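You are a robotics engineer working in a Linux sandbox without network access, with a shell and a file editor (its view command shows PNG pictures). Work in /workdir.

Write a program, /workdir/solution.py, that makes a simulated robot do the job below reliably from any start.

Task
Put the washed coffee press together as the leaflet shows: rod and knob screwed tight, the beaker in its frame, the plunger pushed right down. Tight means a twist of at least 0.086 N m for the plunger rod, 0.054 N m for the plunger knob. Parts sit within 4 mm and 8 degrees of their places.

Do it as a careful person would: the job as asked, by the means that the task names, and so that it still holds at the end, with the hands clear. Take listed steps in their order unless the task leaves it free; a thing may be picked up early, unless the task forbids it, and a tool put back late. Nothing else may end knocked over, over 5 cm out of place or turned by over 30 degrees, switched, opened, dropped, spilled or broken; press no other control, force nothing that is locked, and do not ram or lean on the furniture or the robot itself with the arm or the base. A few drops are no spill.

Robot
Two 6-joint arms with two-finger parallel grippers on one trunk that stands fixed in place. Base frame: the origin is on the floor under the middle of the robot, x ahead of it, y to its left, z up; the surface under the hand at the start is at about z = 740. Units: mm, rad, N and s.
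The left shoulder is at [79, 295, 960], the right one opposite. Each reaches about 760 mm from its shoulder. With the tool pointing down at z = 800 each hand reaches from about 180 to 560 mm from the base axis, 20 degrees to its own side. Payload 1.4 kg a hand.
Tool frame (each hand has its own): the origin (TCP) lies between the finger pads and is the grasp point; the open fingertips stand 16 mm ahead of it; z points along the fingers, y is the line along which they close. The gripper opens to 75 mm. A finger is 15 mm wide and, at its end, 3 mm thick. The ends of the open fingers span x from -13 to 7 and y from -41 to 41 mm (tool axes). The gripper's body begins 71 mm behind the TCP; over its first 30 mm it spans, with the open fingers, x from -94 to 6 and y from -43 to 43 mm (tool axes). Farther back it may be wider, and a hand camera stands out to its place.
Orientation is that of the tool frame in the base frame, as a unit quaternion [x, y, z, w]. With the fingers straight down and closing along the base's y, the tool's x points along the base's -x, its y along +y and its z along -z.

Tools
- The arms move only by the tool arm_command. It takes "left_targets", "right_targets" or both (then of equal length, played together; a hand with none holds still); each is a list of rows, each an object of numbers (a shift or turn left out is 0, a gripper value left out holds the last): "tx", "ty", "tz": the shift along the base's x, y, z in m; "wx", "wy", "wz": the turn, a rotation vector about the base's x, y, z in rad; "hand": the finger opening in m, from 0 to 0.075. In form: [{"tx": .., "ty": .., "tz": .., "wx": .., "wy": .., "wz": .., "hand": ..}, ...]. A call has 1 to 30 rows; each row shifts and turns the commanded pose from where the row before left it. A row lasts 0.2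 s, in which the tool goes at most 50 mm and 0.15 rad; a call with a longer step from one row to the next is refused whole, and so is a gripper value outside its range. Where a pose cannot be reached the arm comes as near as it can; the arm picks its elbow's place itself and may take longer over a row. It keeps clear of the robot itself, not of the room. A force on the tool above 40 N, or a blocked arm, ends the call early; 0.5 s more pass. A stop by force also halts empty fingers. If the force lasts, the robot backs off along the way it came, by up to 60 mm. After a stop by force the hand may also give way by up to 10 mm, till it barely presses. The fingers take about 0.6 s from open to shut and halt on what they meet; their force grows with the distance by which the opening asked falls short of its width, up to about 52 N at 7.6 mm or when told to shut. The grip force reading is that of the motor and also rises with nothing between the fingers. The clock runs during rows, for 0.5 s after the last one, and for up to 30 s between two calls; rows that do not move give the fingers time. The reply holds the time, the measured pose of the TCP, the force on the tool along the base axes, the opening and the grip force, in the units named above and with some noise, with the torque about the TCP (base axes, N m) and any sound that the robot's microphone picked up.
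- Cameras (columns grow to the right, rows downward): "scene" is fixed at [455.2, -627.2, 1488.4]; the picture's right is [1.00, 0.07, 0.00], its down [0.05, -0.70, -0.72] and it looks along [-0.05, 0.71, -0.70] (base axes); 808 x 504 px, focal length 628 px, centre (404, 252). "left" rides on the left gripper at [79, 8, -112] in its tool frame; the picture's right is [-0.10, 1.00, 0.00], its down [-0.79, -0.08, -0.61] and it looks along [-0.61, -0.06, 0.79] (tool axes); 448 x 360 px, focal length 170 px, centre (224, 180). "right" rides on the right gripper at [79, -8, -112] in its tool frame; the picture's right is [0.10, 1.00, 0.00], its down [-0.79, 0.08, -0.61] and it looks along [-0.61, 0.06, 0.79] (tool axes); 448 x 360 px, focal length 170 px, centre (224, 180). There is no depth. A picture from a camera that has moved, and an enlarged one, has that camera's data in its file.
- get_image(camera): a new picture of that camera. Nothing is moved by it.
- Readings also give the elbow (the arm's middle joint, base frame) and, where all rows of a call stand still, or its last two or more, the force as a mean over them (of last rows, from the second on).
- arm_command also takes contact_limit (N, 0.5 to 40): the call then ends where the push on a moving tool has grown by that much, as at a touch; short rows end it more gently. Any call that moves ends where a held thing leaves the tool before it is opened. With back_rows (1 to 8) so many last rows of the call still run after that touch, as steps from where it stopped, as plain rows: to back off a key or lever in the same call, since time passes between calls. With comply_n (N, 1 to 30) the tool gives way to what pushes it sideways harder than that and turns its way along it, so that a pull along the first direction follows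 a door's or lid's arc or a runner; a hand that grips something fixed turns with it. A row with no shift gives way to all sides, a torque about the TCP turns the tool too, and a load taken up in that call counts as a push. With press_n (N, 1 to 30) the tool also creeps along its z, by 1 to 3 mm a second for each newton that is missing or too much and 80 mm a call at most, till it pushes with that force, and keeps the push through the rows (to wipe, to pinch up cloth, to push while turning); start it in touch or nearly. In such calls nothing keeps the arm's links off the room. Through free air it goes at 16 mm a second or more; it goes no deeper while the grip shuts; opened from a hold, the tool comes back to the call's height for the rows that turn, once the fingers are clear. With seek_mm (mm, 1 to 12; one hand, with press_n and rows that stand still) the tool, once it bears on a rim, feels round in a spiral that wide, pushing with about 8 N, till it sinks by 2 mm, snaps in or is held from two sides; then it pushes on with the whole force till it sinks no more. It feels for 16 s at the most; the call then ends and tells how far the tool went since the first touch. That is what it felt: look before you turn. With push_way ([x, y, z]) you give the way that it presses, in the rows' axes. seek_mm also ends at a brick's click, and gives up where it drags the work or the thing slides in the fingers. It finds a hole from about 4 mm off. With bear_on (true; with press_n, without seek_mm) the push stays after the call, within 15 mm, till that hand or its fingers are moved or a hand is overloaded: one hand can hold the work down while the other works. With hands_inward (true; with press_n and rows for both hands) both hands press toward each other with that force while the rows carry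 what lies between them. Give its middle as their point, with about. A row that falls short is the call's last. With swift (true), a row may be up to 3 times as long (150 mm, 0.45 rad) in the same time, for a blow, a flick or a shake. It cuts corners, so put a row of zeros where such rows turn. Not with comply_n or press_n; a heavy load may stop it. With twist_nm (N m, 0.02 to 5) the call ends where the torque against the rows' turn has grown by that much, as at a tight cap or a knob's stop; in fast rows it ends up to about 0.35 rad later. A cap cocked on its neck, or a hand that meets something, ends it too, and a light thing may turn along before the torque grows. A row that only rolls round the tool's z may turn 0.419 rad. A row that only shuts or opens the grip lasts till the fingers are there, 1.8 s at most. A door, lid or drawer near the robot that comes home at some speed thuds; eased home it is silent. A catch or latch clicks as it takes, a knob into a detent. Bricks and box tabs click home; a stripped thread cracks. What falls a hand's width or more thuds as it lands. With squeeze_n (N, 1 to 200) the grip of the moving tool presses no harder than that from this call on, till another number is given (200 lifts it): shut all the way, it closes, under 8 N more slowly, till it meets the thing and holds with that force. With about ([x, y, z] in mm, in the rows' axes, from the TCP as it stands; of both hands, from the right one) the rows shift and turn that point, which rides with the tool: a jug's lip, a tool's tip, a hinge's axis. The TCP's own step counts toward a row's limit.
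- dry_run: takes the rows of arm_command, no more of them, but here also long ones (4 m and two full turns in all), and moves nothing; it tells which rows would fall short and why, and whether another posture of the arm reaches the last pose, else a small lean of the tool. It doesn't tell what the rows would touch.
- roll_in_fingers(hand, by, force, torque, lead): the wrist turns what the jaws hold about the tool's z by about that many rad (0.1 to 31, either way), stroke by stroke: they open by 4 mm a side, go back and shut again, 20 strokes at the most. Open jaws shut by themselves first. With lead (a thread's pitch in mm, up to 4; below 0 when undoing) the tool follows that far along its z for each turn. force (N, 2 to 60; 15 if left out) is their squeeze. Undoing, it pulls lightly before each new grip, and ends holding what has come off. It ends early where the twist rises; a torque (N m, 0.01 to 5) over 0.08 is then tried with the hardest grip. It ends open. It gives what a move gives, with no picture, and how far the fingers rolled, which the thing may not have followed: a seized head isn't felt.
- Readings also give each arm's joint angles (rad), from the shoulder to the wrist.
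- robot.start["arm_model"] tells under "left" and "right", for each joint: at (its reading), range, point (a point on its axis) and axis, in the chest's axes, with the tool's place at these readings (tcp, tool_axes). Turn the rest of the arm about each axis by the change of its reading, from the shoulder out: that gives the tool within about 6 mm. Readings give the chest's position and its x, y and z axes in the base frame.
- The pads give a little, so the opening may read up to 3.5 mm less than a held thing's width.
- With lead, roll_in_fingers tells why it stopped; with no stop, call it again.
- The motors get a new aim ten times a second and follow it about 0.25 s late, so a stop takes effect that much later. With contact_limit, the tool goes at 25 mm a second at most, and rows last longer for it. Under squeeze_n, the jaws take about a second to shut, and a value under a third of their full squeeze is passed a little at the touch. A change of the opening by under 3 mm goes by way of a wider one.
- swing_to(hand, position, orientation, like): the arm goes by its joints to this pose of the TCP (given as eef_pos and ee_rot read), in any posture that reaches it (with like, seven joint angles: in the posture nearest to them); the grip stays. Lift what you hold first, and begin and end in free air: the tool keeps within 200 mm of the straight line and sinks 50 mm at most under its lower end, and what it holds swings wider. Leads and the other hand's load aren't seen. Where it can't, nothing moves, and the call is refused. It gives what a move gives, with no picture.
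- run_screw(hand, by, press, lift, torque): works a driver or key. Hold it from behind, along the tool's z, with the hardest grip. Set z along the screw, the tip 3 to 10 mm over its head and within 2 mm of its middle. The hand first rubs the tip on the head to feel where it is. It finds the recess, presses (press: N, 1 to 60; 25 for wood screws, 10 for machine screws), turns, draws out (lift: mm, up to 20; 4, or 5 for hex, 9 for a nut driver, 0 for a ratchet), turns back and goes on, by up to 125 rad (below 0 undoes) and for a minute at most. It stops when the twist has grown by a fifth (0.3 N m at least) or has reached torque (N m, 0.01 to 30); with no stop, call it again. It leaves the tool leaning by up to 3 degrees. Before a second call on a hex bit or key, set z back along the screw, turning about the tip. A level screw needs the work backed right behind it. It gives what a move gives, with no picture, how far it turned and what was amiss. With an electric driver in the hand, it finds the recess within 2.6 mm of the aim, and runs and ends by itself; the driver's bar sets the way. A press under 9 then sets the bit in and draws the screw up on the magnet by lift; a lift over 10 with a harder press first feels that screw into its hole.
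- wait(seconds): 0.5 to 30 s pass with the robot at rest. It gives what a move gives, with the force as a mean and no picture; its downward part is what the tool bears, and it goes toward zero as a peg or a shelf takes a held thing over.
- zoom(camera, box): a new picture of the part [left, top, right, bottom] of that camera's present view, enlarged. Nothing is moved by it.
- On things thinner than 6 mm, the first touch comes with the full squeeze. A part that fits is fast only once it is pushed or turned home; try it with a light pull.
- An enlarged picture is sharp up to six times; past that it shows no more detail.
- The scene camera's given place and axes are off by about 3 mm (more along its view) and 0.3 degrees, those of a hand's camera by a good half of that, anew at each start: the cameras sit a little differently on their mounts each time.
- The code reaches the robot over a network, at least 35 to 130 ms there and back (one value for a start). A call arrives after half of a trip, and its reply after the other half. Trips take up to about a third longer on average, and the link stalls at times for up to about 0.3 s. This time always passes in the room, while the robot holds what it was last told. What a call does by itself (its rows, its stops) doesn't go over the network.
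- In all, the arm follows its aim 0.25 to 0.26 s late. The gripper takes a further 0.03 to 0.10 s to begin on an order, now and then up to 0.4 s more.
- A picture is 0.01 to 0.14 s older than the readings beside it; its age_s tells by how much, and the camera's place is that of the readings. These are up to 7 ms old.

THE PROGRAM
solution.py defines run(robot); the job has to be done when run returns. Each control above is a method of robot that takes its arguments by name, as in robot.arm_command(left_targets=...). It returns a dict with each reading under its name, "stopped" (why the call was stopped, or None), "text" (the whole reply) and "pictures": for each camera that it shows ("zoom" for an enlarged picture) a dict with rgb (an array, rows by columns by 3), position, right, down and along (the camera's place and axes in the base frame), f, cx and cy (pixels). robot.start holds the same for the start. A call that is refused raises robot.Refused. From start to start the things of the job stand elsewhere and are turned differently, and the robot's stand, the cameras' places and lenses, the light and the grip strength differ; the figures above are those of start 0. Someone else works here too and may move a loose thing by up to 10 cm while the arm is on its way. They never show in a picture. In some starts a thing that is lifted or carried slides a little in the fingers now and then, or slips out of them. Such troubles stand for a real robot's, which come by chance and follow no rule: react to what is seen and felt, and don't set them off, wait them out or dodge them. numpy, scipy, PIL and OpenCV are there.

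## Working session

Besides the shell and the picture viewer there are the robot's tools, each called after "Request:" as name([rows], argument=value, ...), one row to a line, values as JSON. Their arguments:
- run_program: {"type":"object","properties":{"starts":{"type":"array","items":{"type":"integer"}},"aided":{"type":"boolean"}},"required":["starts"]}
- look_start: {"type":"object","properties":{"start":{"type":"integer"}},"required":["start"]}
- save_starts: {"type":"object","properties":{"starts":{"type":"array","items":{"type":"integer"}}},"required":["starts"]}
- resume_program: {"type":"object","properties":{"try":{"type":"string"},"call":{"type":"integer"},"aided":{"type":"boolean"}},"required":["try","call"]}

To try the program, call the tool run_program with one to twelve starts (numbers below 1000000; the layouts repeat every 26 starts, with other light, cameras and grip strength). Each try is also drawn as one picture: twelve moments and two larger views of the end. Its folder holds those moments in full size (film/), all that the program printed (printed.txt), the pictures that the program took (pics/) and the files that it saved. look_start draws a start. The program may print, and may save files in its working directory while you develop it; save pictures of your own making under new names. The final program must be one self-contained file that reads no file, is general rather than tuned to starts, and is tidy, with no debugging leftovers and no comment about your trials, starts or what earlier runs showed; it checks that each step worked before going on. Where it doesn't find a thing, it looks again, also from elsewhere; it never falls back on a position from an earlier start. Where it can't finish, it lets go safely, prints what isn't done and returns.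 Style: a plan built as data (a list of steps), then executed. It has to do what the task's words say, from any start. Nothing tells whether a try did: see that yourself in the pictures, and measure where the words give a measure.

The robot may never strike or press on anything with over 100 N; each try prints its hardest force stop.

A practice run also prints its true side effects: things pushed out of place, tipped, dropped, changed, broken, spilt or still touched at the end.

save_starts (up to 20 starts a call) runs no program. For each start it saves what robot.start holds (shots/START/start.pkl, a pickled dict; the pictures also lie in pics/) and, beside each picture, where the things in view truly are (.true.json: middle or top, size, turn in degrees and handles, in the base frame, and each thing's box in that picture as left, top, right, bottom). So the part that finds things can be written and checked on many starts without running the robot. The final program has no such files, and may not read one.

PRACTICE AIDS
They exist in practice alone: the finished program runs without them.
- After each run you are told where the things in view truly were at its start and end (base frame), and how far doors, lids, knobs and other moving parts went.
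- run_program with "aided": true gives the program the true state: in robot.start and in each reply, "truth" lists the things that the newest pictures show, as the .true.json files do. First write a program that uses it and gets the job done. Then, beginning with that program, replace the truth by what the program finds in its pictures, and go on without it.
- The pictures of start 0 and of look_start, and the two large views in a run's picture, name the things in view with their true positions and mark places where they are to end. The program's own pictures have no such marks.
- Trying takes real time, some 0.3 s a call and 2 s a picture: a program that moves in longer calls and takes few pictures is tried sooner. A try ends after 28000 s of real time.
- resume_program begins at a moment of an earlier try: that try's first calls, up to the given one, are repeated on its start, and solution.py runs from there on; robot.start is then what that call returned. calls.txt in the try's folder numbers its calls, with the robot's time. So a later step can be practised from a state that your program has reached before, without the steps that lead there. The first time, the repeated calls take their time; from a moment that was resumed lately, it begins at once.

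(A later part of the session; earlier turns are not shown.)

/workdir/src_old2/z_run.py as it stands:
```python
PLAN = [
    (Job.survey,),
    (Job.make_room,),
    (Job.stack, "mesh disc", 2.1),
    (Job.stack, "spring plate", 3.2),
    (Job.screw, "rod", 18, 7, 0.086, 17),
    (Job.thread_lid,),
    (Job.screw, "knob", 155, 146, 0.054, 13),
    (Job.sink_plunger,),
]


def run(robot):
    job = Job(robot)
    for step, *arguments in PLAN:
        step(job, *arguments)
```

```bash
cd /workdir; cat src/f_scene.py src/g_plan.py
```

```text
# ---------------------------------------------------------------- keeping track of the things

TILES = ([20, 0, 244, 180], [204, 0, 428, 180])
HANDLE = ((48, 88), (56, 97), (66, 98), (73, 88), (75, 72), (75, 56))
REGION = np.array([[200, -480], [740, 480]])


class Scene:
    """Both arms, the things on the table, and the ways of looking at them."""

    def __init__(self, robot):
        self.robot, self.belief = robot, Belief()
        self.arms = [Arm(robot, side, self.belief) for side in ("left", "right")]
        self.things = {name: Thing(self.belief, name) for name in SHAPES}
        self.board = []

    def other(self, arm):
        return self.arms[arm is self.arms[0]]

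    def standing(self, but=()):
        return [thing for thing in self.things.values() if thing.known and not thing.holder and thing not in but]

    def snap(self, arm, box):
        picture = self.robot.zoom(camera=arm.side, box=[float(edge) for edge in box])["pictures"]["zoom"]
        return View(picture, arm.eye, arm.tone)

    def cover(self, thing):
        """A function that tells which points the hands or the other things hide from an eye."""
        hands = [(arm.opening, inv(arm.tool)) for arm in self.arms]
        others = [([(a, b, foot + low, foot + high) for shape, foot in other.stack for a, b, low, high in shape.solids],
                   inv(other.pose)) for other in self.things.values() if other.known and other is not thing]

        def hidden(points, eye):
            return np.any([hidden_by_hand(opening, apply(back, points), apply(back, eye)) for opening, back in hands]
                          + [hidden_by_solids(solids, apply(back, points), apply(back, eye), 0.4) for solids, back in others], 0)
        return hidden

    def doubt(self, arm, thing):
        """The covariance of a thing's pose against an arm's camera, and its deviation across the view."""
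        jacobian = thing.jacobian() - arm.jacobian(thing.foot, of_camera=True)
        covariance = jacobian @ self.belief.covariance @ jacobian.T
        middle = thing.point(thing.height / 2)
        ray = unit(middle - arm.eye[:3, 3])
        across = (np.eye(3) - np.outer(ray, ray)) @ np.c_[np.eye(3), np.cross(np.eye(3), middle - thing.foot).T]
        return covariance, np.sqrt(np.linalg.eigvalsh(across @ covariance @ across.T).max())

    def accept(self, arm, eye, thing, fit, limit=4.5):
        """Takes a fit, made from the camera pose eye, into the belief unless it is too far from what is expected."""
        middle = np.average(fit.points, axis=0, weights=fit.weights)
        ray, lean = middle - eye[:3, 3], 0.006 + 0.8 / max(np.ptp(fit.points @ fit.pose[:3, 2]), 25)
        flaws = np.c_[0.008 * np.r_[ray, 0, 0, 0], np.eye(6, 3) * (0.08 + 0.0004 * norm(ray)),
                      lean * np.r_[np.cross(np.eye(3), fit.pose[:3, 3] - middle).T, np.eye(3)]]
        into = np.kron(np.eye(2), eye[:3, :3].T)
        noise, seen = into @ (fit.covariance + flaws @ flaws.T) @ into.T, inv(eye) @ fit.pose

        def model():
            jacobian = thing.jacobian() - arm.jacobian(thing.foot, of_camera=True)
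            return difference(seen, inv(arm.eye) @ thing.pose), np.kron(np.eye(2), arm.eye[:3, :3].T) @ jacobian

        if self.belief.surprise(model, noise) > limit:
            return False
        self.belief.update(model, noise)
        return True

    def track(self, arm, view, thing):
        """Measures a thing near the pose in which it is expected; tells whether it is there."""
        view.pose = arm.eye
        covariance, across = self.doubt(arm, thing)
        covariance = 4 * covariance + np.diag(spread(0.5, 0.5, 0.005) ** 2)
        hidden = self.cover(thing)
        fits = [view.fit(thing.stack, thing.pose, covariance, np.clip(2.5 * across, 0.8, 3), hidden)]
        if across > 1.5 or not fits[0] or fits[0].quality < 0.5:
            fits += [view.fit(thing.stack, frame(shift) @ thing.pose, covariance, 1.4, hidden)
                     for shift in view.shifts(thing.stack, thing.pose, across + 1, hidden, 2)]
        fit = max(filter(None, fits), key=lambda fit: fit.quality, default=None)
        enough = np.interp(across, [3, 8], [0.32, 0.5])
        return fit is not None and fit.quality > enough and self.accept(arm, view.pose, thing, fit)

    def search(self, view, thing, roam):
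        """Likely poses of a standing thing in a view, within roam of its place, as (merit, fit)."""
        low, high = REGION
        if thing.known:
            low, high = np.maximum(low, thing.foot[:2] - roam), np.minimum(high, thing.foot[:2] + roam)
        hidden = self.cover(thing)
        shape, rise = thing.face
        for likeness, place in view.candidates(shape, TABLE + thing.rest + rise, low, high, 3):
            place = place - Z * rise
            ray = place + Z * thing.height / 2 - view.eye
            fits = [view.fit(thing.stack, frame(place + ray * depth), np.diag(spread(20, 20, 0.03) ** 2), 3.5, hidden)
                    for depth in (0, -0.06, 0.06)]
            fit = max(filter(None, fits), key=lambda fit: fit.quality, default=None)
            if fit and fit.quality > 0.38:
                yield min(likeness, 1) * min(fit.quality / thing.shape.quality, 1.05), fit

    def spot(self, arm, view, things, roam=np.inf):
        """Searches a view for things, the best matches first, and gives those that it found.

        Each sighting adds to a thing's merit; a match elsewhere counts only if it has more merit than that.
        """
        view.pose, found = arm.eye, []
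        finds = [(merit - 0.2 * (thing.name == "beaker"), merit, thing, fit)
                 for thing in things for merit, fit in self.search(view, thing, roam) if merit > 0.68]
        for _, merit, thing, fit in sorted(finds, key=lambda find: -find[0]):
            place = apply(arm.eye @ inv(view.pose), fit.pose[:3, 3])
            rivals = [other for other in self.standing([thing]) if not (thing.fallen or other.fallen)
                      and norm((other.foot - place)[:2]) < 0.8 * (other.shape.radius + thing.shape.radius)]
            if thing in found or any(other in found or other.merit > merit for other in rivals):
                continue
            if thing.known and self.accept(arm, view.pose, thing, fit):
                thing.merit += merit
            elif merit > thing.merit and self.adopt(arm, view.pose, thing, fit, place):
                thing.merit = merit
            else:
                continue
            found.append(thing)
            for other in rivals:
                other.known, other.merit = False, 0.0
        return found

    def adopt(self, arm, eye, thing, fit, place):
        """Takes a fit as a thing's new place, if the thing can stand there at the size that it shows."""
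        before = self.belief.mean.copy(), self.belief.covariance.copy(), thing.axes, thing.known
        thing.stand(place, 60)
        if self.accept(arm, eye, thing, fit):
            thing.handle = None
            return True
        self.belief.mean, self.belief.covariance, thing.axes, thing.known = before
        return False

    def find_handle(self, view):
        """Finds which way the frame's black handle points, if the view shows it."""
        holder = self.things["frame"]
        angles = np.linspace(0, 2 * np.pi, 120, endpoint=False)
        headings = np.c_[np.cos(angles), np.sin(angles), 0 * angles]
        points = holder.foot + np.array([headings * out + Z * up for out, up in HANDLE]).transpose(1, 0, 2)
        seen = ~self.cover(holder)(points.reshape(-1, 3), view.eye).reshape(points.shape[:2])
        score = (view.sample(view.dark, view.project(points)) * seen).mean(1)
        score = (score + np.roll(score, 1) + np.roll(score, -1)) / 3
        if score.max() > 0.6:
            holder.handle = headings[score.argmax()]

    def window(self, arm, things, margin, near=None, span=45):
        """The part of an arm's picture that shows the things, or what of them is within span of the point near."""
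        back, low, high = inv(arm.eye), [], []
        for thing in things:
            balls = thing.balls()
            if near is not None:
                distance = norm(apply(thing.pose, balls[:, :3]) - near, axis=1)
                balls = balls[distance < max(span, distance.min() + 28)]
            local = apply(back @ thing.pose, balls[:, :3])
            depth = np.maximum(local[:, 2:], 20)
            pixels = arm.size / 2 + arm.focal * local[:, :2] / depth
            room = arm.focal * (balls[:, 3:] + margin + 2 * self.doubt(arm, thing)[1]) / depth * 1.2
            low.append((pixels - room).min(0))
            high.append((pixels + room).max(0))
        low, high = np.clip(np.min(low, 0), 0, arm.size), np.clip(np.max(high, 0), 0, arm.size)
        half = arm.size / 2 * np.clip(((high - low) / arm.size).max(), 1 / 6, 1)
        centre = np.clip((low + high) / 2, half, arm.size - half)
        return np.r_[centre - half, centre + half]

    def look(self, arm, *things, **part):
        """Measures things in one enlarged picture; tells for each whether it was seen."""
        view = self.snap(arm, self.window(arm, things, 3, **part))
        return [self.track(arm, view, thing) or
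                (not thing.holder and self.doubt(arm, thing)[1] > 2 and bool(self.spot(arm, view, [thing], 25)))
                for thing in things]

    def orient(self, arm, target):
        """Lets a camera that has just come measure the whole of a target and the things round it."""
        around = [thing for thing in self.standing() if norm(thing.foot - target.foot) < 170]
        view = self.snap(arm, self.window(arm, around if self.doubt(arm, target)[1] > 3 else [target], 0))
        for thing in sorted(around, key=lambda thing: -thing.shape.quality):
            self.track(arm, view, thing)


# ---------------------------------------------------------------- choosing poses and ways

def gap_to_columns(balls, columns):
    if not len(columns) or not len(balls):
        return np.inf
    out = norm(balls[:, None, :2] - columns[:, :2], axis=2) - columns[:, 2]
    up = balls[:, 2:3] - columns[:, 3]
    return (np.hypot(np.maximum(out, 0), np.maximum(up, 0)) + np.minimum(np.maximum(out, up), 0) - balls[:, 3:]).min()


def lifted(tool, height, back=0.0):
    """A tool pose raised, and drawn back against its heading."""
    return frame(Z * height - back * np.cross(tool[:3, 1], Z)) @ tool


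class Planner(Scene):
    """Finds poses and ways that keep the arms clear of the things and of each other."""

    def gauge(self, arm, opening, touching=(), load=None, alone=False, sink=0.0):
        """A function that gives an arm's least clearance at true joint angles.

        The fingers and the load (a thing and its pose in the hand) may meet the things in touching, and then
        the table and the board too. With alone, the other arm is taken to be out of the way; with sink, to be
        about to come down that far.
        """
        others = [column for thing in self.standing(touching) for column in thing.columns()]
        near = [column for thing in touching if not thing.holder for column in thing.columns()]
        handles = [column for thing in self.standing() for column in thing.handle_columns()]
        loose = others + ([] if touching else self.board)
        for_links, for_fingers = np.array(others + near + handles + self.board), np.array(loose + handles)
        for_load = np.array(loose + [column for thing in self.standing(touching) for column in thing.handle_columns()])
        other = self.other(arm)
        facing = np.vstack(other.balls(other.home if alone else other.true_angles, other.opening)[:2])
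        if other.held and not alone:
            facing = np.vstack([facing, np.c_[apply(other.held.pose, other.held.balls()[:, :3]), other.held.balls()[:, 3]]])
        if sink:
            facing = np.vstack([facing, facing - [0, 0, sink, 0]])
        carried = np.c_[apply(load[1], load[0].balls()[:, :3]), load[0].balls()[:, 3]] if load else np.zeros((0, 4))

        def gap(angles):
            links, fingers, tool = arm.balls(angles, opening)
            cargo = np.c_[apply(tool, carried[:, :3]), carried[:, 3]]
            both = np.vstack([links, fingers, cargo])
            low = links if touching else both
            trunk = np.maximum(both[6:, 0] - 110, both[6:, 2] - 1030) - both[6:, 3]
            apart = norm(both[:, None, :3] - facing[:, :3], axis=2) - both[:, 3:] - facing[:, 3]
            return min(gap_to_columns(links, for_links), gap_to_columns(fingers, for_fingers), gap_to_columns(cargo, for_load),
                       (low[:, 2] - low[:, 3]).min() - TABLE, trunk.min(), apart.min() - 10)
        return gap

    @staticmethod
    def strain(angles):
        """How awkward joint angles are."""
        return (0.3 * angles[5] ** 2 + angles[4] ** 2 + 2 * max(0, 1.1 - angles[2]) ** 2
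                + 4 * max(0, abs(angles[3]) - 1.15) ** 2)

    def stance(self, arm, tool, centre, gap, shifts):
        """The best turn of a tool pose about the upright through centre, as (cost, pose); no pose if none fits.

        The pose must also fit when it is lifted and drawn back by each of the shifts.
        """
        best = np.inf, None
        for swing in np.linspace(-1.5, 1.5, 21):
            pose = arm.swung(tool, centre, swing)
            path = [arm.solve(lifted(pose, *shift), 0.05) for shift in [(0, 0), *shifts]]
            if any(angles is None for angles in path) or max(map(self.strain, path)) > best[0]:
                continue
            room = min(map(gap, path))
            cost = max(map(self.strain, path)) + 12 / max(room, 1)
            if room > 3 and cost < best[0]:
                best = cost, pose
        return best

    @staticmethod
    def sweep(arm, tool, centre, gap, swing):
        """The swings, leftmost and rightmost, to which a tool pose can turn from a swing and keep clear."""
        ends = []
        for step in (0.2, -0.2):
            end = swing
            while abs(end + step) < 1.65:
                angles = arm.solve(arm.swung(tool, centre, end + step), 0.06)
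                if angles is None or angles[2] < 0.8 or gap(angles) < 8:
                    break
                end += step
            ends.append(end)
        return ends

    @staticmethod
    def raised(arm, pose, height):
        """The pose lifted to a height, and drawn towards the shoulder as far as it must be to be reached."""
        pose = lifted(pose, max(0, height - pose[2, 3]))
        inward = unit((arm.base - pose[:3, 3]) * [1, 1, 0])
        for shift in range(0, 200, 10):
            for lean in (0, 0.15, 0.3):
                nearer = moved(pose, np.r_[inward * shift, np.cross(Z, inward) * lean * (shift > 0)])
                if arm.solve(nearer, 0.03) is not None:
                    return nearer
        return pose

    @staticmethod
    def exits(arm, angles, gap):
        """The three roomiest short ways, as true joint angles, that lead out of a tight place."""
        found, height = [], Posture(arm.base, angles).tool[2, 3]
        for step in product((-.5, -.25, 0, .25, .5), *[(-.2, 0, .2)] * 3, [0], [0]):
            way = np.linspace(angles, angles + step, 9)
            if np.all((way[-1] > LOWEST) & (way[-1] < HIGHEST)) and Posture(arm.base, way[-1]).tool[2, 3] > height - 30:
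                rooms = np.array([gap(between) for between in way])
                if rooms.min() > min(rooms[0], 8) - 3:
                    found.append((min(rooms[1:].min(), 20) + min(rooms[-1], 60) / 3 - 5 * norm(step), list(way)))
        return [way for _, way in sorted(found, key=lambda option: -option[0])[:3]]

    def bridge(self, arm, first, last, gap):
        """True joint angles that lead up, across and down from the first to the last, or None."""
        ends = [Posture(arm.base, angles).tool for angles in (first, last)]
        floor, best = min(gap(first), gap(last), 15) - 4, (8, None)
        for height in (0, 860, 910, 960, 1010, 1060, 1110) if arm.held else (930, 980, 1030, 1080, 1120, 0):
            up, down = (arm.line(pose, self.raised(arm, pose, height), 25) for pose in ends)
            if up is None or down is None:
                continue
            count = int(max(abs(down[-1] - up[-1]) / [.06, .06, .07, .1, .1, .12])) + 2
            across = list(np.linspace(up[-1], down[-1], count + 1)[1:])
            room = min(map(gap, across))
            if room > best[0] and min(map(gap, up + down)) > floor:
                best = room, up + across + down[-2::-1]
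                if room > 35:
                    break
        return best[1]

    def route(self, arm, goal):
        """True joint angles that lead clear of everything to a tool pose, or None."""
        gap = self.gauge(arm, arm.opening, load=arm.held and (arm.held, arm.held.local))
        end = arm.solve(goal, -0.06)
        if end is None:
            return None

        def ends():
            yield [arm.true_angles], [end]
            outs, backs = ([[angles], *self.exits(arm, angles, gap)] for angles in (arm.true_angles, end))
            yield from islice(product(outs, backs), 1, None)

        for out, back in ends():
            between = self.bridge(arm, out[-1], back[-1], gap)
            if between:
                return out[1:] + between + back[::-1]

    def travel(self, arm, goal):
        path = self.route(arm, goal)
        if path is None:
            self.retire(self.other(arm))
            path = self.route(arm, goal)
        if path is None:
            raise Trouble(f"no free way for the {arm.side} arm")
        arm.follow(path)
        arm.anchor()

    def retire(self, arm):
        """Takes an arm back to its own side."""
        if abs(arm.true_angles - arm.home).max() > 0.15:
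            path = self.route(arm, Posture(arm.base, arm.home).tool)
            if path is None:
                raise Trouble(f"no free way back for the {arm.side} arm")
            arm.follow(path)

    def lookout(self, arm, points, things, across=None, tilts=(0.55, 0.75, 0.95, 1.15, 1.3)):
        """A tool pose from which an arm's camera sees points on the things, if it can be at right angles to across."""
        centre, other = points.mean(0), self.other(arm)
        gap, back = self.gauge(arm, arm.opening, sink=45), inv(other.tool)
        solids = [([x, y, 0], [(0, radius, 0, top)]) for thing in self.standing(things) for x, y, radius, top in
                  thing.columns() + thing.handle_columns()]
        radial, best = np.arctan2(*(centre - arm.base)[1::-1]), (np.inf, None)
        for swing, tilt, distance in product(np.linspace(-1.2, 1.2, 13), tilts, (200, 240, 290, 350)):
            axes = pointing(centre, radial + swing, tilt)[:3, :3]
            sight = axes @ unit(Z - 0.1 * X)
            eye = centre - sight * distance
            pose = frame(eye - axes @ arm.lens[:3, 3], axes)
            angles = arm.solve(pose, 0.05)
            if angles is None:
                continue
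            cost = distance / 200 + 0.3 * self.strain(angles) + 4 * (tilt - 0.8) ** 2
            if across is not None:
                cost += 3 * (unit(sight[:2]) @ unit(across[:2])) ** 2
            if cost < best[0]:
                hidden = [hidden_by_hand(other.opening, apply(back, points), apply(back, eye))]
                hidden += [hidden_by_solids(solid, points - origin, eye - origin, 3) for origin, solid in solids]
                room = gap(angles)
                cost += 4 * np.any(hidden, 0).mean() + 15 / max(room, 1)
                if room > 20 and cost < best[0]:
                    best = cost, pose
        if best[1] is None:
            raise Trouble(f"the {arm.side} camera finds no place to look from")
        return best[1]

    def free_place(self, thing):
        """A place among the parts, and so on the table, that is roomy and near both arms."""
        others = self.standing([thing])
        columns = np.array([column for other in others for column in other.columns() + other.handle_columns()] + self.board)
        hull = cv2.convexHull(np.float32([other.foot[:2] for other in self.standing()]))
        grid = [place for place in product(range(250, 600, 8), range(-300, 301, 8)) if cv2.pointPolygonTest(hull, place, True) > -25]
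        places = np.array([thing.foot[:2], *grid])
        gaps = norm(places[:, None] - columns[:, :2], axis=2) - columns[:, 2]
        crowding = np.maximum(np.where(columns[:, 3] > TABLE + 50, 100, 60) - gaps, 0).max(1)
        reach = np.array([norm(places - arm.base[:2], axis=1) for arm in self.arms])
        cost = (crowding / 20) ** 2 + (np.maximum(reach.max(0) - 440, 0) / 30) ** 2 + 100 * (gaps.min(1) < 42)
        cost[0] -= 0.7
        return np.r_[places[cost.argmin()], TABLE]
```

```bash
cd /workdir; sed -n 1,260p src/h_job.py
```

```text
# ---------------------------------------------------------------- handling the parts

@dataclass
class Grip:
    """How a part is held: at which height and how far ahead of the TCP, how wide it is there, how hard.

    The hand leans by one of the tilts, and comes and goes the way (up, back).
    """
    height: float
    ahead: float
    width: float
    force: float
    opening: float = OPEN
    tilts: tuple = (0.26, 0.4, 0.55, 0.7, 0.1)
    way: tuple = (1, 0)

    def clear(self, distance):
        return distance * np.array(self.way)


@dataclass
class Fitting:
    """How a part goes onto another; heights are on the axis of that other one.

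    The part's entry, a height on its own axis, is lined up with the mouth within tolerance and dipped in.
    The hand then takes it further by slide, and its foot ends at seat. The cameras take in span round the mouth.
    """
    part: str
    onto: str
    mouth: float
    seat: float
    dip: float
    tolerance: float
    entry: float = 0.0
    slide: float = 0.0
    span: float = 45.0


GRIPS = {
    "cross plate": Grip(12.5, 10, 8, 25, opening=34),
    "mesh disc": Grip(0.5, 9, 60, 15),
    "spring plate": Grip(1.5, 9, 59, 15),
    "rod": Grip(128, 2, 6, 200, opening=30),
    "lid": Grip(32, 9, 18.4, 25, opening=44, tilts=(0.4, 0.55, 0.26, 0.7)),
    "knob": Grip(12.5, 8, 26.4, 35, opening=52),
    "plunger": Grip(160.5, 5, 26.4, 200, opening=52, tilts=(0.55, 0.7, 0.4, 0.9, 1.1, 1.25)),
    "beaker": Grip(86, 8, 66, 35, tilts=(1.27, 1.15, 1.38), way=(0, 1)),
}
SURVEY = ((310, 140, 1010, -0.2, 0.3), (340, 200, 1010, -0.3, 0.75), (320, 260, 1000, 0.2, 0.45),
          (330, 60, 980, -0.5, 0.6), (400, 230, 980, -0.7, 0.5), (260, 200, 980, -0.5, 0.1))


class Job(Planner):
    """The steps of the job."""

    def __init__(self, robot):
        super().__init__(robot)
        self.mishaps, self.twists = (Trouble, robot.Refused, np.linalg.LinAlgError), {}

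    def seek(self, things, enough, roam):
        """Looks over the table from one place after another till all the things have been seen well enough.

        At first they are sought within roam of where they were, then everywhere.
        """
        holder = self.things["frame"]
        for round_, (x, y, z, yaw, tilt) in enumerate(SURVEY):
            for arm in self.arms:
                if arm.held or all(thing.merit > enough for thing in things) and holder.handle is not None:
                    continue
                self.retire(self.other(arm))
                self.travel(arm, pointing([x, y * arm.outward, z], yaw * arm.outward, tilt))
                for box in TILES:
                    view = self.snap(arm, box)
                    for thing in self.standing():
                        self.track(arm, view, thing)
                    self.spot(arm, view, [thing for thing in things if thing.merit > enough], 70)
                    self.spot(arm, view, [thing for thing in things if thing.merit <= enough], roam if round_ < 3 else np.inf)
                    if holder.known and holder.handle is None:
                        view.pose = arm.eye
                        self.find_handle(view)
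        missing = [thing.name for thing in things if not thing.known]
        if missing:
            raise Trouble("could not find the " + ", the ".join(missing))

    def pair(self, fit):
        return self.things[fit.part], self.things[fit.onto]

    # ---- taking and leaving

    @staticmethod
    def lies_flat(thing):
        """Whether a thing lies so low that only the very fingertips can take it."""
        return GRIPS[thing.name].height < 5 and thing.foot[2] < TABLE + 13

    def grasp(self, thing, foot, tilt):
        """A tool pose that holds the thing, were its foot there; it is still to be turned about the upright."""
        grip = GRIPS[thing.name]
        return pointing(foot + Z * grip.height, 0, tilt) @ frame(-Z * (15 if self.lies_flat(thing) else grip.ahead))

    def delivery(self, arm, thing, tool, goal, near, slide):
        """The best turn of a tool pose that holds a thing at the goal, slides it down and leaves it, as (cost, pose)."""
        grip = GRIPS[thing.name]
        gap = self.gauge(arm, grip.width + 10, [thing, *near], (thing, inv(tool) @ frame(goal)), alone=True)
        return self.stance(arm, tool, goal, gap, [(30, 0), (-slide, 0), grip.clear(45) - [slide, 0]])

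    def choose_grasp(self, thing, goal, near, slide):
        """The arm and tool pose that best take the thing, and then can put its foot at the goal."""
        grip, best = GRIPS[thing.name], (np.inf, None, None)
        for arm, (rank, tilt) in product(self.arms, enumerate(grip.tilts)):
            if arm.held or 0.3 * rank > best[0]:
                continue
            gap = self.gauge(arm, grip.opening, [thing], alone=True)
            cost, pose = self.stance(arm, self.grasp(thing, thing.foot, tilt), thing.foot, gap, [(30, 0), grip.clear(55)])
            if cost + 0.3 * rank < best[0]:
                cost += 0.3 * rank + self.delivery(arm, thing, self.grasp(thing, goal, tilt), goal, near, slide)[0]
                best = min(best, (cost, arm, pose), key=lambda choice: choice[0])
        if best[1] is None:
            raise Trouble(f"no way to take the {thing.name}")
        return best[1:]

    def relocate(self, arm, thing):
        """Searches, from where an arm is, for a thing that is not where it was."""
        thing.merit = 0.0
        if not self.spot(arm, self.snap(arm, [74, 0, 374, 241]), [thing], 130):
            raise Trouble(f"the {thing.name} is not where it was")

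    def pick(self, thing, goal, near=(), slide=0.0):
        """Takes a thing up so that it can be brought to the goal; gives the arm that holds it."""
        grip = GRIPS[thing.name]
        for _ in range(4):
            if thing.holder:
                break
            arm, pose = self.choose_grasp(thing, goal, near, slide)
            offset = inv(frame(thing.foot)) @ pose
            self.retire(self.other(arm))
            self.travel(arm, lifted(pose, *grip.clear(55)))
            arm.grip(grip.opening)
            if not self.look(arm, thing)[0] or norm(difference(frame(thing.foot) @ offset, pose)) > 20:
                self.relocate(arm, thing)
                continue
            arm.glide(lifted(frame(thing.foot) @ offset, *grip.clear(12 + 20 * grip.way[1])))
            if self.look(arm, thing)[0]:
                self.close_on(arm, thing, frame(thing.foot) @ offset)
            if not thing.holder:
                arm.grip(grip.opening)
                arm.glide(lifted(frame(thing.foot) @ offset, *grip.clear(55)))
        if not thing.holder:
            raise Trouble(f"could not take the {thing.name}")
        return thing.holder

    def close_on(self, arm, thing, pose):
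        """Goes to a tool pose, shuts the fingers on a thing and lifts it, if they hold it."""
        grip = GRIPS[thing.name]
        arm.reach(lifted(pose, 4 * self.lies_flat(thing)))
        if self.lies_flat(thing):
            arm.glide(pose, 3, push=3, touch=True)
        arm.grip(0, grip.force)
        if self.between(arm, thing):
            local = inv(arm.tool) @ thing.pose
            local[1, 3] -= apply(local, Z * grip.height)[1]
            thing.put(local, [1.5, 0.8, 1.5, 0.02, 0.05, 0.02], arm)
            arm.held = thing
            arm.glide(lifted(arm.tool, 30), 6)
            self.check_hold(arm)

    @staticmethod
    def between(arm, thing):
        """Whether the fingers stand as wide as the thing."""
        return -4 < arm.opening - GRIPS[thing.name].width < 2

    def check_hold(self, arm):
        if not self.between(arm, arm.held):
            raise Trouble(f"the {arm.held.name} is out of the hand")

    def release(self, arm):
        arm.send([arm.rest()])
        arm.grip(min(GRIPS[arm.held.name].width + 18, OPEN))
        arm.held.rest, arm.held.fallen, arm.held = 0.0, False, None

    @staticmethod
    def upright(arm):
        """The tool pose that stands an arm's load upright on its foot."""
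        return spun(arm.tool, arm.held.foot, lean_between(arm.held.axis, Z))

    def carry(self, arm, goal, near=(), slide=0.0):
        """Brings an arm's load, upright, to a little above the place where its foot is to be."""
        thing = arm.held
        tool = frame(goal - thing.foot) @ self.upright(arm)
        pose = self.delivery(arm, thing, tool, goal, near, slide)[1]
        if pose is None:
            raise Trouble(f"no way to bring the {thing.name} to its place")
        self.travel(arm, lifted(pose, 30))

    def lower(self, arm, place, push=0.0):
        """Takes an arm's load down, upright, till its foot is at a place; the push sets in on the way."""
        thing = arm.held
        path = arm.line(arm.tool, frame(place - thing.foot) @ self.upright(arm), 5)
        if path is None:
            raise Trouble(f"the {arm.side} arm cannot lower the {thing.name}")
        arm.follow(path, np.linspace(0, push, len(path)), touch=True)

    def set_down(self, arm, place):
        thing = arm.held
        self.carry(arm, place)
        self.look(arm, thing)
        self.lower(arm, place - Z * 2)
        place = thing.foot
        self.release(arm)
        thing.stand(place, 2, thing)
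        arm.glide(lifted(arm.tool, *GRIPS[thing.name].clear(45)))
        if not self.look(arm, thing)[0]:
            raise Trouble(f"the {thing.name} does not stand where it was put")

    # ---- putting one part on another

    def watch(self, eyes, arm, target, fit, covered=False):
        """Measures an arm's load and its target with the cameras of the eyes; a covered target need not show."""
        thing = arm.held
        for span in (fit.span, 200, 200):
            seen = np.any([self.look(eye, target, thing, near=target.point(fit.mouth), span=span) for eye in eyes], 0)
            self.check_hold(arm)
            if seen[1] and (seen[0] or covered):
                return
            self.belief.loosen(target.index, spread(3, 0, 0) * ~seen[0])
            self.belief.loosen(thing.index, spread(3, 3, 0.1) * ~seen[1])
        raise Trouble(f"lost sight of the {(target if seen[1] else thing).name}")

    def align(self, arm, target, fit, hover=9.0):
        """Holds the load so that a turn of the shoulder alone takes its entry to the mouth; gives how far it is above."""
        thing = arm.held
        for _ in range(12):
            self.watch([self.other(arm), arm], arm, target, fit)
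            point, goal = thing.point(fit.entry), target.point(fit.mouth)
            way, lean = arm.posture.jacobian(point)[:3, 1], lean_between(thing.axis, target.axis)
            above = (point - goal)[2]
            miss = norm(point - goal - way * above / way[2])
            if norm(lean) > 0.04 or miss > 5 or not 3 < above < hover + 7:
                arm.glide(frame(goal + way * hover / way[2] - point) @ spun(arm.tool, point, lean), 6)
            elif miss > fit.tolerance:
                arm.trim(point, goal, way, fit.tolerance / 2)
            else:
                return above
        raise Trouble(f"could not line the {thing.name} up")

    def entered(self, eyes, arm, target, fit):
        """Whether the entry of an arm's load is seen to be dipped into the target's mouth."""
        thing = arm.held
        self.belief.loosen(target.index, spread(2, 0, 0))
        self.belief.loosen(thing.index, [0.5, 0.2, 0.5, 0.01, 0.03, 0.01])
        self.watch(eyes, arm, target, fit, covered=True)
        offset = thing.point(fit.entry) - target.point(fit.mouth)
        inside = offset[2] < -0.6 * fit.dip and norm(offset[:2]) < 7 and thing.axis[2] > 0.99
        if inside:
            target.stand(thing.point(fit.entry), 1.5, thing)
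        return inside

    def post(self, watcher, target, height, across=None):
        """Brings a camera to where it sees a target's axis about a height."""
        points = np.array([target.point(height + up) + out for up in (-8, 0, 10, 25) for out in (0 * X, 8 * X, -8 * X, 8 * Y, -8 * Y)])
        self.travel(watcher, self.lookout(watcher, points, [target], across))
```

```bash
cd /workdir; sed -n 260,500p src/h_job.py; cat src/z_run.py
```

```text
        self.travel(watcher, self.lookout(watcher, points, [target], across))

    def present(self, thing, target, fit):
        """Holds a thing over its target, with the other hand's camera looking on; gives the arm that holds it."""
        arm = self.pick(thing, target.point(fit.mouth - fit.entry), [target], fit.slide)
        watcher = self.other(arm)
        self.retire(watcher)
        self.carry(arm, target.point(fit.mouth - fit.entry), [target], fit.slide)
        self.look(arm, thing, target)
        self.post(watcher, target, fit.mouth, target.foot - arm.eye[:3, 3])
        self.orient(watcher, target)
        return arm

    def insert(self, fit):
        """Takes a part and dips it onto or into its target; gives the arm that holds it.

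        The last bit is a turn of the shoulder alone: the other joints stick meanwhile, which makes that way true.
        """
        thing, target = self.pair(fit)
        arm = self.present(thing, target, fit)
        for _ in range(4):
            descent = self.align(arm, target, fit) + fit.dip + 3
            shoulder = np.eye(6)[1] / -arm.posture.jacobian(thing.point(fit.entry))[2, 1]
            arm.follow([arm.true_angles + shoulder * down for down in np.linspace(0, descent, 9)[1:]], touch=True)
            for again in (True, False):
                if self.entered([self.other(arm), arm], arm, target, fit):
                    return arm
                if again:
                    arm.wiggle(thing.point(fit.entry), 3)
            arm.glide(lifted(arm.tool, 14), 6)
        raise Trouble(f"the {thing.name} does not go onto the {target.name}")

    def slide(self, arm, base, fit, push):
        """Takes a load that has entered its base on down, harder if it sticks; the base centres itself on it."""
        thing, end = arm.held, fit.mouth - fit.entry - fit.slide
        for force in (push, 1.5 * push + 3, 2 * push + 4):
            with suppress(Trouble):
                self.lower(arm, base.point(end), force)
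            base.stand(thing.foot, 2, thing)
            if (thing.foot - base.foot)[2] < end + 3 + 5 * (push == 0) or not self.between(arm, thing):
                break

    def leave(self, arm, base, level):
        """Lets a part go on its base and draws the hand off."""
        thing = arm.held
        self.release(arm)
        thing.mount(base, level, 2)
        arm.glide(lifted(arm.tool, *GRIPS[thing.name].clear(max(45, base.point(base.height + 35)[2] - arm.tool[2, 3]))))

    def measure(self, eyes, thing, doubt):
        """Measures the level at which a thing sits on its base; tells whether it was seen."""
        base = thing.base
        base.stand(base.foot, 2, base)
        thing.mount(base, thing.level, doubt)
        seen = np.any([self.look(eye, base, thing, near=thing.foot, span=2.5 * base.height) for eye in eyes], 0)[1]
        thing.level = (thing.foot - base.foot)[2]
        return seen

    def confirm(self, fit, leeway=2.5):
        """Makes sure, if need be from other places, that a part is down at its seat, and adds it to its base."""
        thing, base = self.pair(fit)
        for watcher in (None, *self.arms):
            if watcher:
                self.retire(self.other(watcher))
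                self.post(watcher, base, fit.seat + thing.height / 2)
            thing.level = fit.seat
            eyes = [eye for eye in self.arms if norm(eye.eye[:3, 3] - thing.point(thing.height)) < 400]
            if eyes and self.measure(eyes, thing, leeway) and abs(thing.level - fit.seat) < leeway:
                return thing.merge(fit.seat)
        raise Trouble(f"the {thing.name} is not seen to be down on the {base.name}")

    @staticmethod
    def stroke(arm, path, push):
        """Turns through true joint angles, pushing down harder towards the end; gives the twist there."""
        arm.send(arm.leads(path, np.interp(np.arange(len(path))[::-1], [3, 7], [push, 7])), swift=True)
        twist = arm.twist
        arm.send([arm.rest()])
        return twist

    def choose_winding(self, thing, base):
        """The arm and tool pose that turn a thing on its base with the longest strokes."""
        best = 0.0, None, None
        for tilt, arm in product((0.26, 0.4, 0.55, 0.7), self.arms):
            gap = self.gauge(arm, GRIPS[thing.name].width + 18, [thing, base], alone=True)
            pose = self.stance(arm, self.grasp(thing, thing.foot, tilt), thing.foot, gap, [(45, 0)])[1]
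            if pose is not None:
                angle = np.ptp(self.sweep(arm, pose, thing.foot, gap, arm.swing(pose, thing.foot)))
                best = max(best, (angle - tilt + 0.3 * (norm(arm.tool[:3, 3] - pose[:3, 3]) < 80), arm, pose), key=lambda way: way[0])
        if best[1] is None:
            raise Trouble(f"no way to turn the {thing.name}")
        return best[1:]

    # ---- the steps; each can be taken up again after a mishap

    def survey(self):
        """Finds all the parts, and the board that some of them stand on."""
        self.seek(list(self.things.values()), 1.4, np.inf)
        mesh, rod = (self.things[name].foot for name in ("mesh disc", "rod"))
        self.board = [(*place[:2], 62, TABLE + 8) for place in np.linspace(mesh, rod, 4)]
        self.board += [(*self.things[name].foot[:2], 26, TABLE + 18) for name in ("mesh disc", "spring plate")]

    def make_room(self):
        """Stands the cross plate where both hands can work on it."""
        base = self.things["cross plate"]
        place = self.free_place(base)
        if base.holder or base.fallen or norm(place - base.foot) > 1:
            self.set_down(self.pick(base, place), place)

    def stack(self, fit, push=0.0):
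        """Puts a part onto or into another, takes it down as far as the hand can go, and lets it settle."""
        thing, base = self.pair(fit)
        if not thing.holder and norm((thing.foot - base.foot)[:2]) < 5:
            thing.mount(base, fit.seat, 2)
        if not thing.base:
            arm = self.insert(fit)
            if fit.slide:
                self.slide(arm, base, fit, push)
            self.leave(arm, base, fit.seat)
        self.confirm(fit)

    def start_thread(self, fit):
        """Sets a part on its thread, turns it back and then forward as far as the hand can, and lets it go."""
        thing, base = self.pair(fit)
        if thing.base:
            return
        arm = self.insert(fit)
        self.retire(self.other(arm))
        tool, centre, middle = self.upright(arm), thing.foot, arm.swing(arm.tool, thing.foot)
        first, last = self.sweep(arm, tool, centre, self.gauge(arm, arm.opening + 18, [thing, base]), middle)
        arm.follow(arm.arc(tool, centre, min(first, last + 2.4)), 3, touch=True)
        self.stroke(arm, arm.arc(tool, centre, last), 7)
        if not self.entered([arm], arm, base, fit):
            raise Trouble(f"the {thing.name} has come off the thread")
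        level = (thing.foot - base.foot)[2]
        self.release(arm)
        thing.mount(base, level, 1.5)
        arm.follow(arm.arc(self.grasp(thing, thing.foot, np.arccos(-tool[2, 2])), thing.foot, middle))
        arm.glide(lifted(arm.tool, 40))

    def tighten(self, fit, tight, push):
        """Screws a part down, stroke by stroke, till it is at its seat and the twist has grown by more than tight."""
        (thing, base), grip, twists = self.pair(fit), GRIPS[fit.part], self.twists.setdefault(fit.part, [])
        thing.mount(base, thing.level, 1.5)
        arm, pose = self.choose_winding(thing, base)
        offset, middle = inv(frame(thing.foot)) @ pose, arm.swing(pose, thing.foot)
        self.retire(self.other(arm))
        self.travel(arm, lifted(pose, 40))
        arm.grip(grip.width + 18)
        if not self.measure([arm], thing, 1.5):
            raise Trouble(f"the {thing.name} is not seen on its thread")
        arm.glide(frame(thing.foot) @ offset)
        while len(twists) < 70:
            first, last = self.sweep(arm, frame(thing.foot) @ offset, thing.foot, self.gauge(arm, arm.opening, [thing, base]), middle)
            arm.follow(arm.arc(frame(thing.foot) @ offset, thing.foot, first), swift=True)
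            if not (self.measure([arm], thing, 1) or self.measure([arm], thing, 2)):
                raise Trouble(f"the {thing.name} is not seen on its thread")
            pose = arm.swung(frame(thing.foot) @ offset, thing.foot, first)
            if norm(difference(pose, arm.tool)[:3]) > 2.5:
                arm.reach(pose, 2.5)
            arm.grip(0, grip.force)
            if not self.between(arm, thing):
                raise Trouble(f"the fingers missed the {thing.name}")
            twists.append(self.stroke(arm, arm.arc(arm.tool, thing.point(grip.height), last), push))
            arm.grip(grip.width + 18)
            if thing.level < fit.seat + 1.5 and len(twists) > 4 and twists[-1] - np.median(twists[:6]) > 1.25 * tight:
                arm.follow(arm.arc(frame(thing.foot) @ offset, thing.foot, middle), swift=True)
                arm.glide(lifted(arm.tool, 40))
                return self.confirm(fit)
        raise Trouble(f"the {thing.name} does not get tight")

    def sink_plunger(self, fit, push):
        """Puts the plunger into the beaker and pushes it to the bottom; the lid stays behind on the rim."""
        plunger, beaker = self.pair(fit)
        plunger.name = "plunger"
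        if not plunger.base:
            arm = self.insert(fit)
            self.slide(arm, beaker, fit, push)
            del plunger.parts["lid"]
            beaker.parts["lid"] = fit.mouth - 12.5
            self.leave(arm, beaker, fit.seat)
        self.confirm(fit)

    def withdraw(self):
        """Takes both hands clear of the work."""
        for arm in sorted(self.arms, key=lambda arm: -arm.tool[2, 3]):
            self.retire(arm)

    # ---- when a step goes wrong

    def recover(self):
        """Notes what has been dropped, takes both hands clear, and looks again where everything stands."""
        for arm in self.arms:
            with suppress(*self.mishaps):
                arm.send([arm.rest()] * 3)
                if arm.held and not self.between(arm, arm.held):
                    arm.held.rest, arm.held.fallen = arm.held.shape.rest / 3, True
                    arm.held.stand(arm.held.foot, 30)
                    arm.held = None
                if not arm.held:
                    arm.grip(min(arm.opening + 18, OPEN))
                if arm.held or self.gauge(arm, arm.opening)(arm.true_angles) < 40:
                    arm.glide(lifted(arm.tool, 40), 6, touch=True)
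        for thing in self.standing():
            if thing.base:
                thing.merge(thing.level)
        if self.board:
            loose = [thing for thing in self.things.values() if not thing.holder and not thing.base]
            for thing in loose:
                thing.merit = 0.0
            self.seek(loose, 0.6, 130)

    def attempt(self, step, arguments):
        """Does a step, anew if it goes wrong; gives what was wrong the last time if it never works."""
        for _ in range(6):
            try:
                return step(self, *arguments)
            except self.mishaps as mishap:
                reason = str(mishap)
            with suppress(*self.mishaps):
                self.recover()
        return reason

    def give_up(self):
        """Puts down what the hands hold, and takes them clear."""
        for arm in self.arms:
            with suppress(*self.mishaps):
                if arm.held:
                    self.set_down(arm, self.free_place(arm.held))
            with suppress(*self.mishaps):
                if arm.held:
                    self.release(arm)
        with suppress(*self.mishaps):
            self.withdraw()


# ---------------------------------------------------------------- the plan

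MESH = Fitting("mesh disc", "cross plate", mouth=18, seat=2.1, dip=6, tolerance=0.5)
SPRING = Fitting("spring plate", "cross plate", mouth=18, seat=3.2, dip=6, tolerance=0.5)
ROD = Fitting("rod", "cross plate", mouth=18, seat=7, dip=3, tolerance=0.45)
LID = Fitting("lid", "cross plate", mouth=155, seat=12, dip=10, tolerance=0.5, entry=20, slide=88, span=200)
KNOB = Fitting("knob", "cross plate", mouth=155, seat=148, dip=3, tolerance=0.45, span=70)
PLUNGER = Fitting("cross plate", "beaker", mouth=118.5, seat=3, dip=8, tolerance=0.7, slide=115)
BEAKER = Fitting("beaker", "frame", mouth=73, seat=5.5, dip=8, tolerance=0.6, slide=67)

PLAN = [
    ("find the parts", Job.survey),
    ("stand the cross plate within reach of both hands", Job.make_room),
    ("lay the mesh disc on the cross plate", Job.stack, MESH),
    ("lay the spring plate on the mesh disc", Job.stack, SPRING),
    ("set the rod on its thread", Job.start_thread, ROD),
    ("screw the rod tight", Job.tighten, ROD, 0.086, 17),
    ("slide the lid onto the rod", Job.stack, LID),
    ("set the knob on its thread", Job.start_thread, KNOB),
    ("screw the knob tight", Job.tighten, KNOB, 0.054, 13),
    ("push the plunger right down in the beaker", Job.sink_plunger, PLUNGER, 10),
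    ("stand the beaker in its frame", Job.stack, BEAKER, 4),
    ("take the hands clear", Job.withdraw),
]


def run(robot):
    job = Job(robot)
    for number, (_, step, *arguments) in enumerate(PLAN):
        reason = job.attempt(step, arguments)
        if reason:
            job.give_up()
            print(f"Stopped: {reason}. Not done: " + "; ".join(label for label, *_ in PLAN[number:]) + ".")
            return
    print("The coffee press is put together.")
```

```bash
cd /workdir; cat dev/harness.py dev/hooks.py dev/dev_solution.py dev/which.py dev/lg.sh dev/sheet.py dev/t_res.py dev/ed.py
```

```text
"""Development wrapper: logs, overlays, checkpoints."""
import sys,pickle,os,traceback,time
import numpy as np,cv2
import press as P
np.set_printoptions(precision=1,suppress=True,linewidth=200)
class Rec:
    def __init__(s,robot): s.r=robot; s.n=0; s.start=robot.start; s.Refused=robot.Refused; s.last=None; s.truth={}; s.clock=0
    def __getattr__(s,name):
        if name.startswith('__'): raise AttributeError(name)
        def f(**k):
            s.n+=1; r=getattr(s.r,name)(**k); s.last=r; s.clock=r.get('clock',s.clock)
            if r.get('truth'): s.truth.update({t['name']:t for t in r['truth']})
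            if r.get('stopped'): log('STOP',r['stopped'])
            for l in r['text'].split('\n'):
                if any(w in l for w in('sound','heard','short','thud','click','crack','slid')): log('  TEXT',l[:200])
            return r
        return f
rec=None; views=[]
def log(*a): print(f'[{rec.n if rec else 0}]',*a,file=open('log.txt','a'))
def wrap(cls,name,after=None,before=None):
    f=getattr(cls,name)
    def g(s,*a,**k):
        if before: before(s,*a,**k)
        r=f(s,*a,**k)
        if after: after(r,s,*a,**k)
        return r
    setattr(cls,name,g)
fits=[]
wrap(P.View,'fit',lambda r,s,*a:fits.append((s,r)))
def draw(view,fit,col):
    if fit is None: return
    for u,w in zip(view.project(fit.points),fit.weights): cv2.circle(view.over,tuple(np.round(u*4).astype(int).tolist()),3,col if w>.4 else (255,0,0),-1,cv2.LINE_AA,2)
def flush():
    while views:
        v=views.pop(); cv2.imwrite(f'v{v.n:04d}.jpg',v.over[...,::-1],[1,92])
def snapped(v,s,arm,box):
    flush(); v.n=rec.n; v.over=v.rgb.copy(); cv2.putText(v.over,f'{rec.n} {arm.side[0]}',(3,14),0,.5,(255,255,0)); views.append(v); cv2.imwrite(f'r{v.n:04d}.png',v.rgb[...,::-1])
    if DUMP:
        robot=s.robot; s.robot=None
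        attach(s,None)
        pickle.dump((s,arm.side,dict(rgb=v.rgb,f=v.focal,cx=v.centre[0]+.5,cy=v.centre[1]+.5)),open(f's{v.n:04d}.pkl','wb')); attach(s,robot)
wrap(P.Scene,'snap',snapped); DUMP=True
sur=[0]
wrap(P.Belief,'surprise',lambda r,*a:sur.__setitem__(0,r))
pre={}
def tracked(ok,s,arm,view,t):
    f=max([f for v,f in fits if f],key=lambda f:f.quality,default=None); draw(view,f,(0,255,0) if ok else (0,160,255))
    if not ok or VERBOSE: log(f'   {arm.side[0]} {t.name[:6]}',('ok' if ok else 'NO'),f'q{f.quality:.2f} n{len(f.points)} s{sur[0]:.1f}' if f else '-',f'sd{pre["sd"]:.1f}',t.foot-pre['p'] if ok else '')
def pretrack(s,arm,view,t): fits.clear(); sur[0]=-1; pre.update(p=t.foot,sd=s.doubt(arm,t)[1])
wrap(P.Scene,'track',tracked,pretrack); VERBOSE=True
def spotted(r,s,arm,view,things,roam=0):
    if things: log('   spot',arm.side[0],[(t.name[:6],*t.foot[:2].round().astype(int).tolist(),round(float(t.merit),1)) for t in r])
wrap(P.Scene,'spot',spotted)
def attach(job,robot):
    job.robot=robot
    for a in job.arms: a.robot=robot
    job.mishaps=(P.Trouble,robot.Refused,np.linalg.LinAlgError) if robot else None
def save(job,i):
    robot=job.robot; attach(job,None); pickle.dump((job,i,rec.n),open(f'step{i}.pkl','wb')); attach(job,robot)
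def run(robot,resume=None,stop=99,extra=None):
    global rec
    rec=Rec(robot); first=0
    if resume: job,first,rec.n=pickle.load(open(resume,'rb')); attach(job,rec)
    else: job=P.Job(rec)
    if isinstance(first,str): first=99
    try:
        for i,(_,step,*args) in list(enumerate(P.PLAN))[first:stop]:
            save(job,i); log('STEP',i,_,'t',rec.clock,time.strftime('%H:%M:%S')); why=job.attempt(step,args)
            if why: log('GIVE UP',why); print(f'[{rec.n}] step {i}',why); job.give_up(); flush(); return
        save(job,min(stop,len(P.PLAN))); log('END',rec.clock,time.strftime('%H:%M:%S'))
        if extra: extra(job)
    except Exception as e: log('FAIL',traceback.format_exc()); print(f'[{rec.n}]',repr(e))
    flush()
from harness import *
import harness as H
from press import *
D=[1,1,1,57,57,57]
wrap(Job,'choose_grasp',lambda r,s,t,*a:log('grasp',t.name,r[0].side,'tilt %.2f'%np.arccos(-r[1][2,2]),r[0].solve(r[1])*57.3))
wrap(Arm,'grip',lambda r,s,o,*a,**k:log('  grip',s.side[0],o,'->',s.opening))
wrap(Arm,'glide',lambda r,s,g,*a,**k:log('  glide',s.side[0],'miss',difference(g,s.tool)*D))
st={}
wrap(Arm,'nudge',lambda r,s,d:log('  nudge',(d*1e3)[2:5],((s.angles-st['q'])*1e3)),lambda s,d:st.update(q=s.angles))
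wrap(Arm,'wiggle',lambda r,s,*d:log('wiggle'))
wrap(Planner,'travel',lambda r,s,a,g:log('  travel',a.side[0],g[:3,3],'miss',difference(g,a.tool)*D))
wrap(Job,'watch',lambda r,s,e,a,t,m,**k:log(' rel',a.held.point(m.entry)-t.point(m.mouth),'lean',lean_between(a.held.axis,t.axis)[:2]*57.3))
wrap(Job,'align',lambda r,s,*a:log('aligned %.1f'%r))
wrap(Job,'measure',lambda r,s,e,t,*a:log('level',t.name,r,'%.1f'%t.level,t.base.foot[:2]))
wrap(Job,'slide',lambda r,s,a,b,*k:log('slid to %.1f'%(a.held.foot-b.foot)[2],a.support))
_st=Job.stroke
def stroke(s,a,path,p):
    r=_st(a,path,p); log('stroke %.1f twist %.2f'%(abs(path[0]-path[-1])[5],r)); return r
Job.stroke=stroke
wrap(Job,'relocate',None,lambda s,a,t:log('RELOCATE',t.name))
wrap(Job,'insert',lambda r,s,t,*a,**k:log('inserted'))
last=[]
def tinit(s,*a): Exception.__init__(s,*a); last[:]=[a[0],[f.name for f in traceback.extract_stack()[-12:-1] if f.name not in('g','run','attempt')]]; log('TROUBLE',*last)
Trouble.__init__=tinit
wrap(Job,'recover',None,lambda s:log('RECOVER'))
import sys; sys.path.insert(0,'/workdir/dev')
import harness as H, hooks
def run(robot): H.run(robot)
import pickle,glob,os
def start(robot):
    for f in glob.glob('/workdir/shots/*/start.pkl'):
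        s=pickle.load(open(f,'rb'))
        if all(abs(a-b)<.5 for k in('left_eef_pos','right_eef_pos') for a,b in zip(s[k],robot.start[k])): return int(f.split('/')[-2])
#!/bin/sh
# lg.sh RUN [from-call [to-call]] : the log without the routine lines
f=$(ls -d /workdir/runs/$1* | tail -1)/log.txt
awk -v a=${2:-0} -v b=${3:-99999} '{n=$1; gsub(/[][]/,"",n); if (n+0>=a && n+0<=b) print}' $f | grep -v -E "${SKIP:-^\[[0-9]+\]   +(nudge|grip|glide|travel|[lr] [a-z ]+ ok|spot)|\]  rel}" | sed -E 's/ +/ /g' | cut -c1-${W:-170}
import sys,glob,cv2,numpy as np
# sheet.py RUN COLS n rN otherrun:n ...
import os; os.path.exists("/workdir/tmp/a.png") and os.remove("/workdir/tmp/a.png")
cols=int(sys.argv[2]); ims=[]; name=sys.argv[1]
for a in sys.argv[3:]:
    if ':' in a: name,a=a.split(':')
    run=sorted(glob.glob(f'/workdir/runs/{name}*'))[-1]
    f=f'{run}/r{int(a[1:]):04d}.png' if a[0]=='r' else f'{run}/v{int(a):04d}.jpg'
    ims.append(cv2.imread(f))
while len(ims)%cols: ims.append(0*ims[0])
cv2.imwrite('/workdir/tmp/a.png',np.vstack([np.hstack(ims[i:i+cols]) for i in range(0,len(ims),cols)]))
import sys,glob,pickle; sys.path.insert(0,'/workdir/dev')
from press import *
np.set_printoptions(precision=2,suppress=True,linewidth=200)
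def load(run,n):
    job,side,pic=pickle.load(open(sorted(glob.glob(f'/workdir/runs/{run}*'))[-1]+f'/s{n:04d}.pkl','rb')); arm=job.arms[side=='right']
    for n,t in job.things.items(): t.shape=SHAPES[n]
    return job,arm,View(pic,arm.eye,arm.tone)
if __name__=='__main__':
  for a in sys.argv[2:]:
    run,n=a.split(':'); job,arm,v=load(run,int(n)); t=job.things[sys.argv[1]]
    cov,ac=job.doubt(arm,t); f=v.fit(t.stack,t.pose,4*cov+np.diag(spread(.5,.5,.005)**2),3,job.cover(t))
    R=np.kron(np.eye(2),v.pose[:3,:3].T); k=np.array([1,1,1,57,57,57])
    print(a,arm.side,'q%.2f'%f.quality,'res',R@difference(f.pose,t.pose)*k,'sd fit',np.sqrt(np.diag(R@f.covariance@R.T))*k,'sd prior',np.sqrt(np.diag(R@cov@R.T))*k,'dist %.0f'%norm(t.foot-v.eye))
def sub(f,a,b):
    f='/workdir/'+f; s=open(f).read(); assert s.count(a)==1,(f,a,s.count(a)); open(f,'w').write(s.replace(a,b))
def span(f,a,b,new):
    f='/workdir/'+f; s=open(f).read(); assert s.count(a)==1,(f,a,s.count(a)); i=s.index(a); j=s.index(b,i+1) if b else len(s); open(f,'w').write(s[:i]+new+s[j:])
A,B,C,D,E,F,G,H,Z=['src/'+n+'.py' for n in 'a_geometry b_shapes c_vision d_belief e_arm f_scene g_plan h_job z_run'.split()]
```

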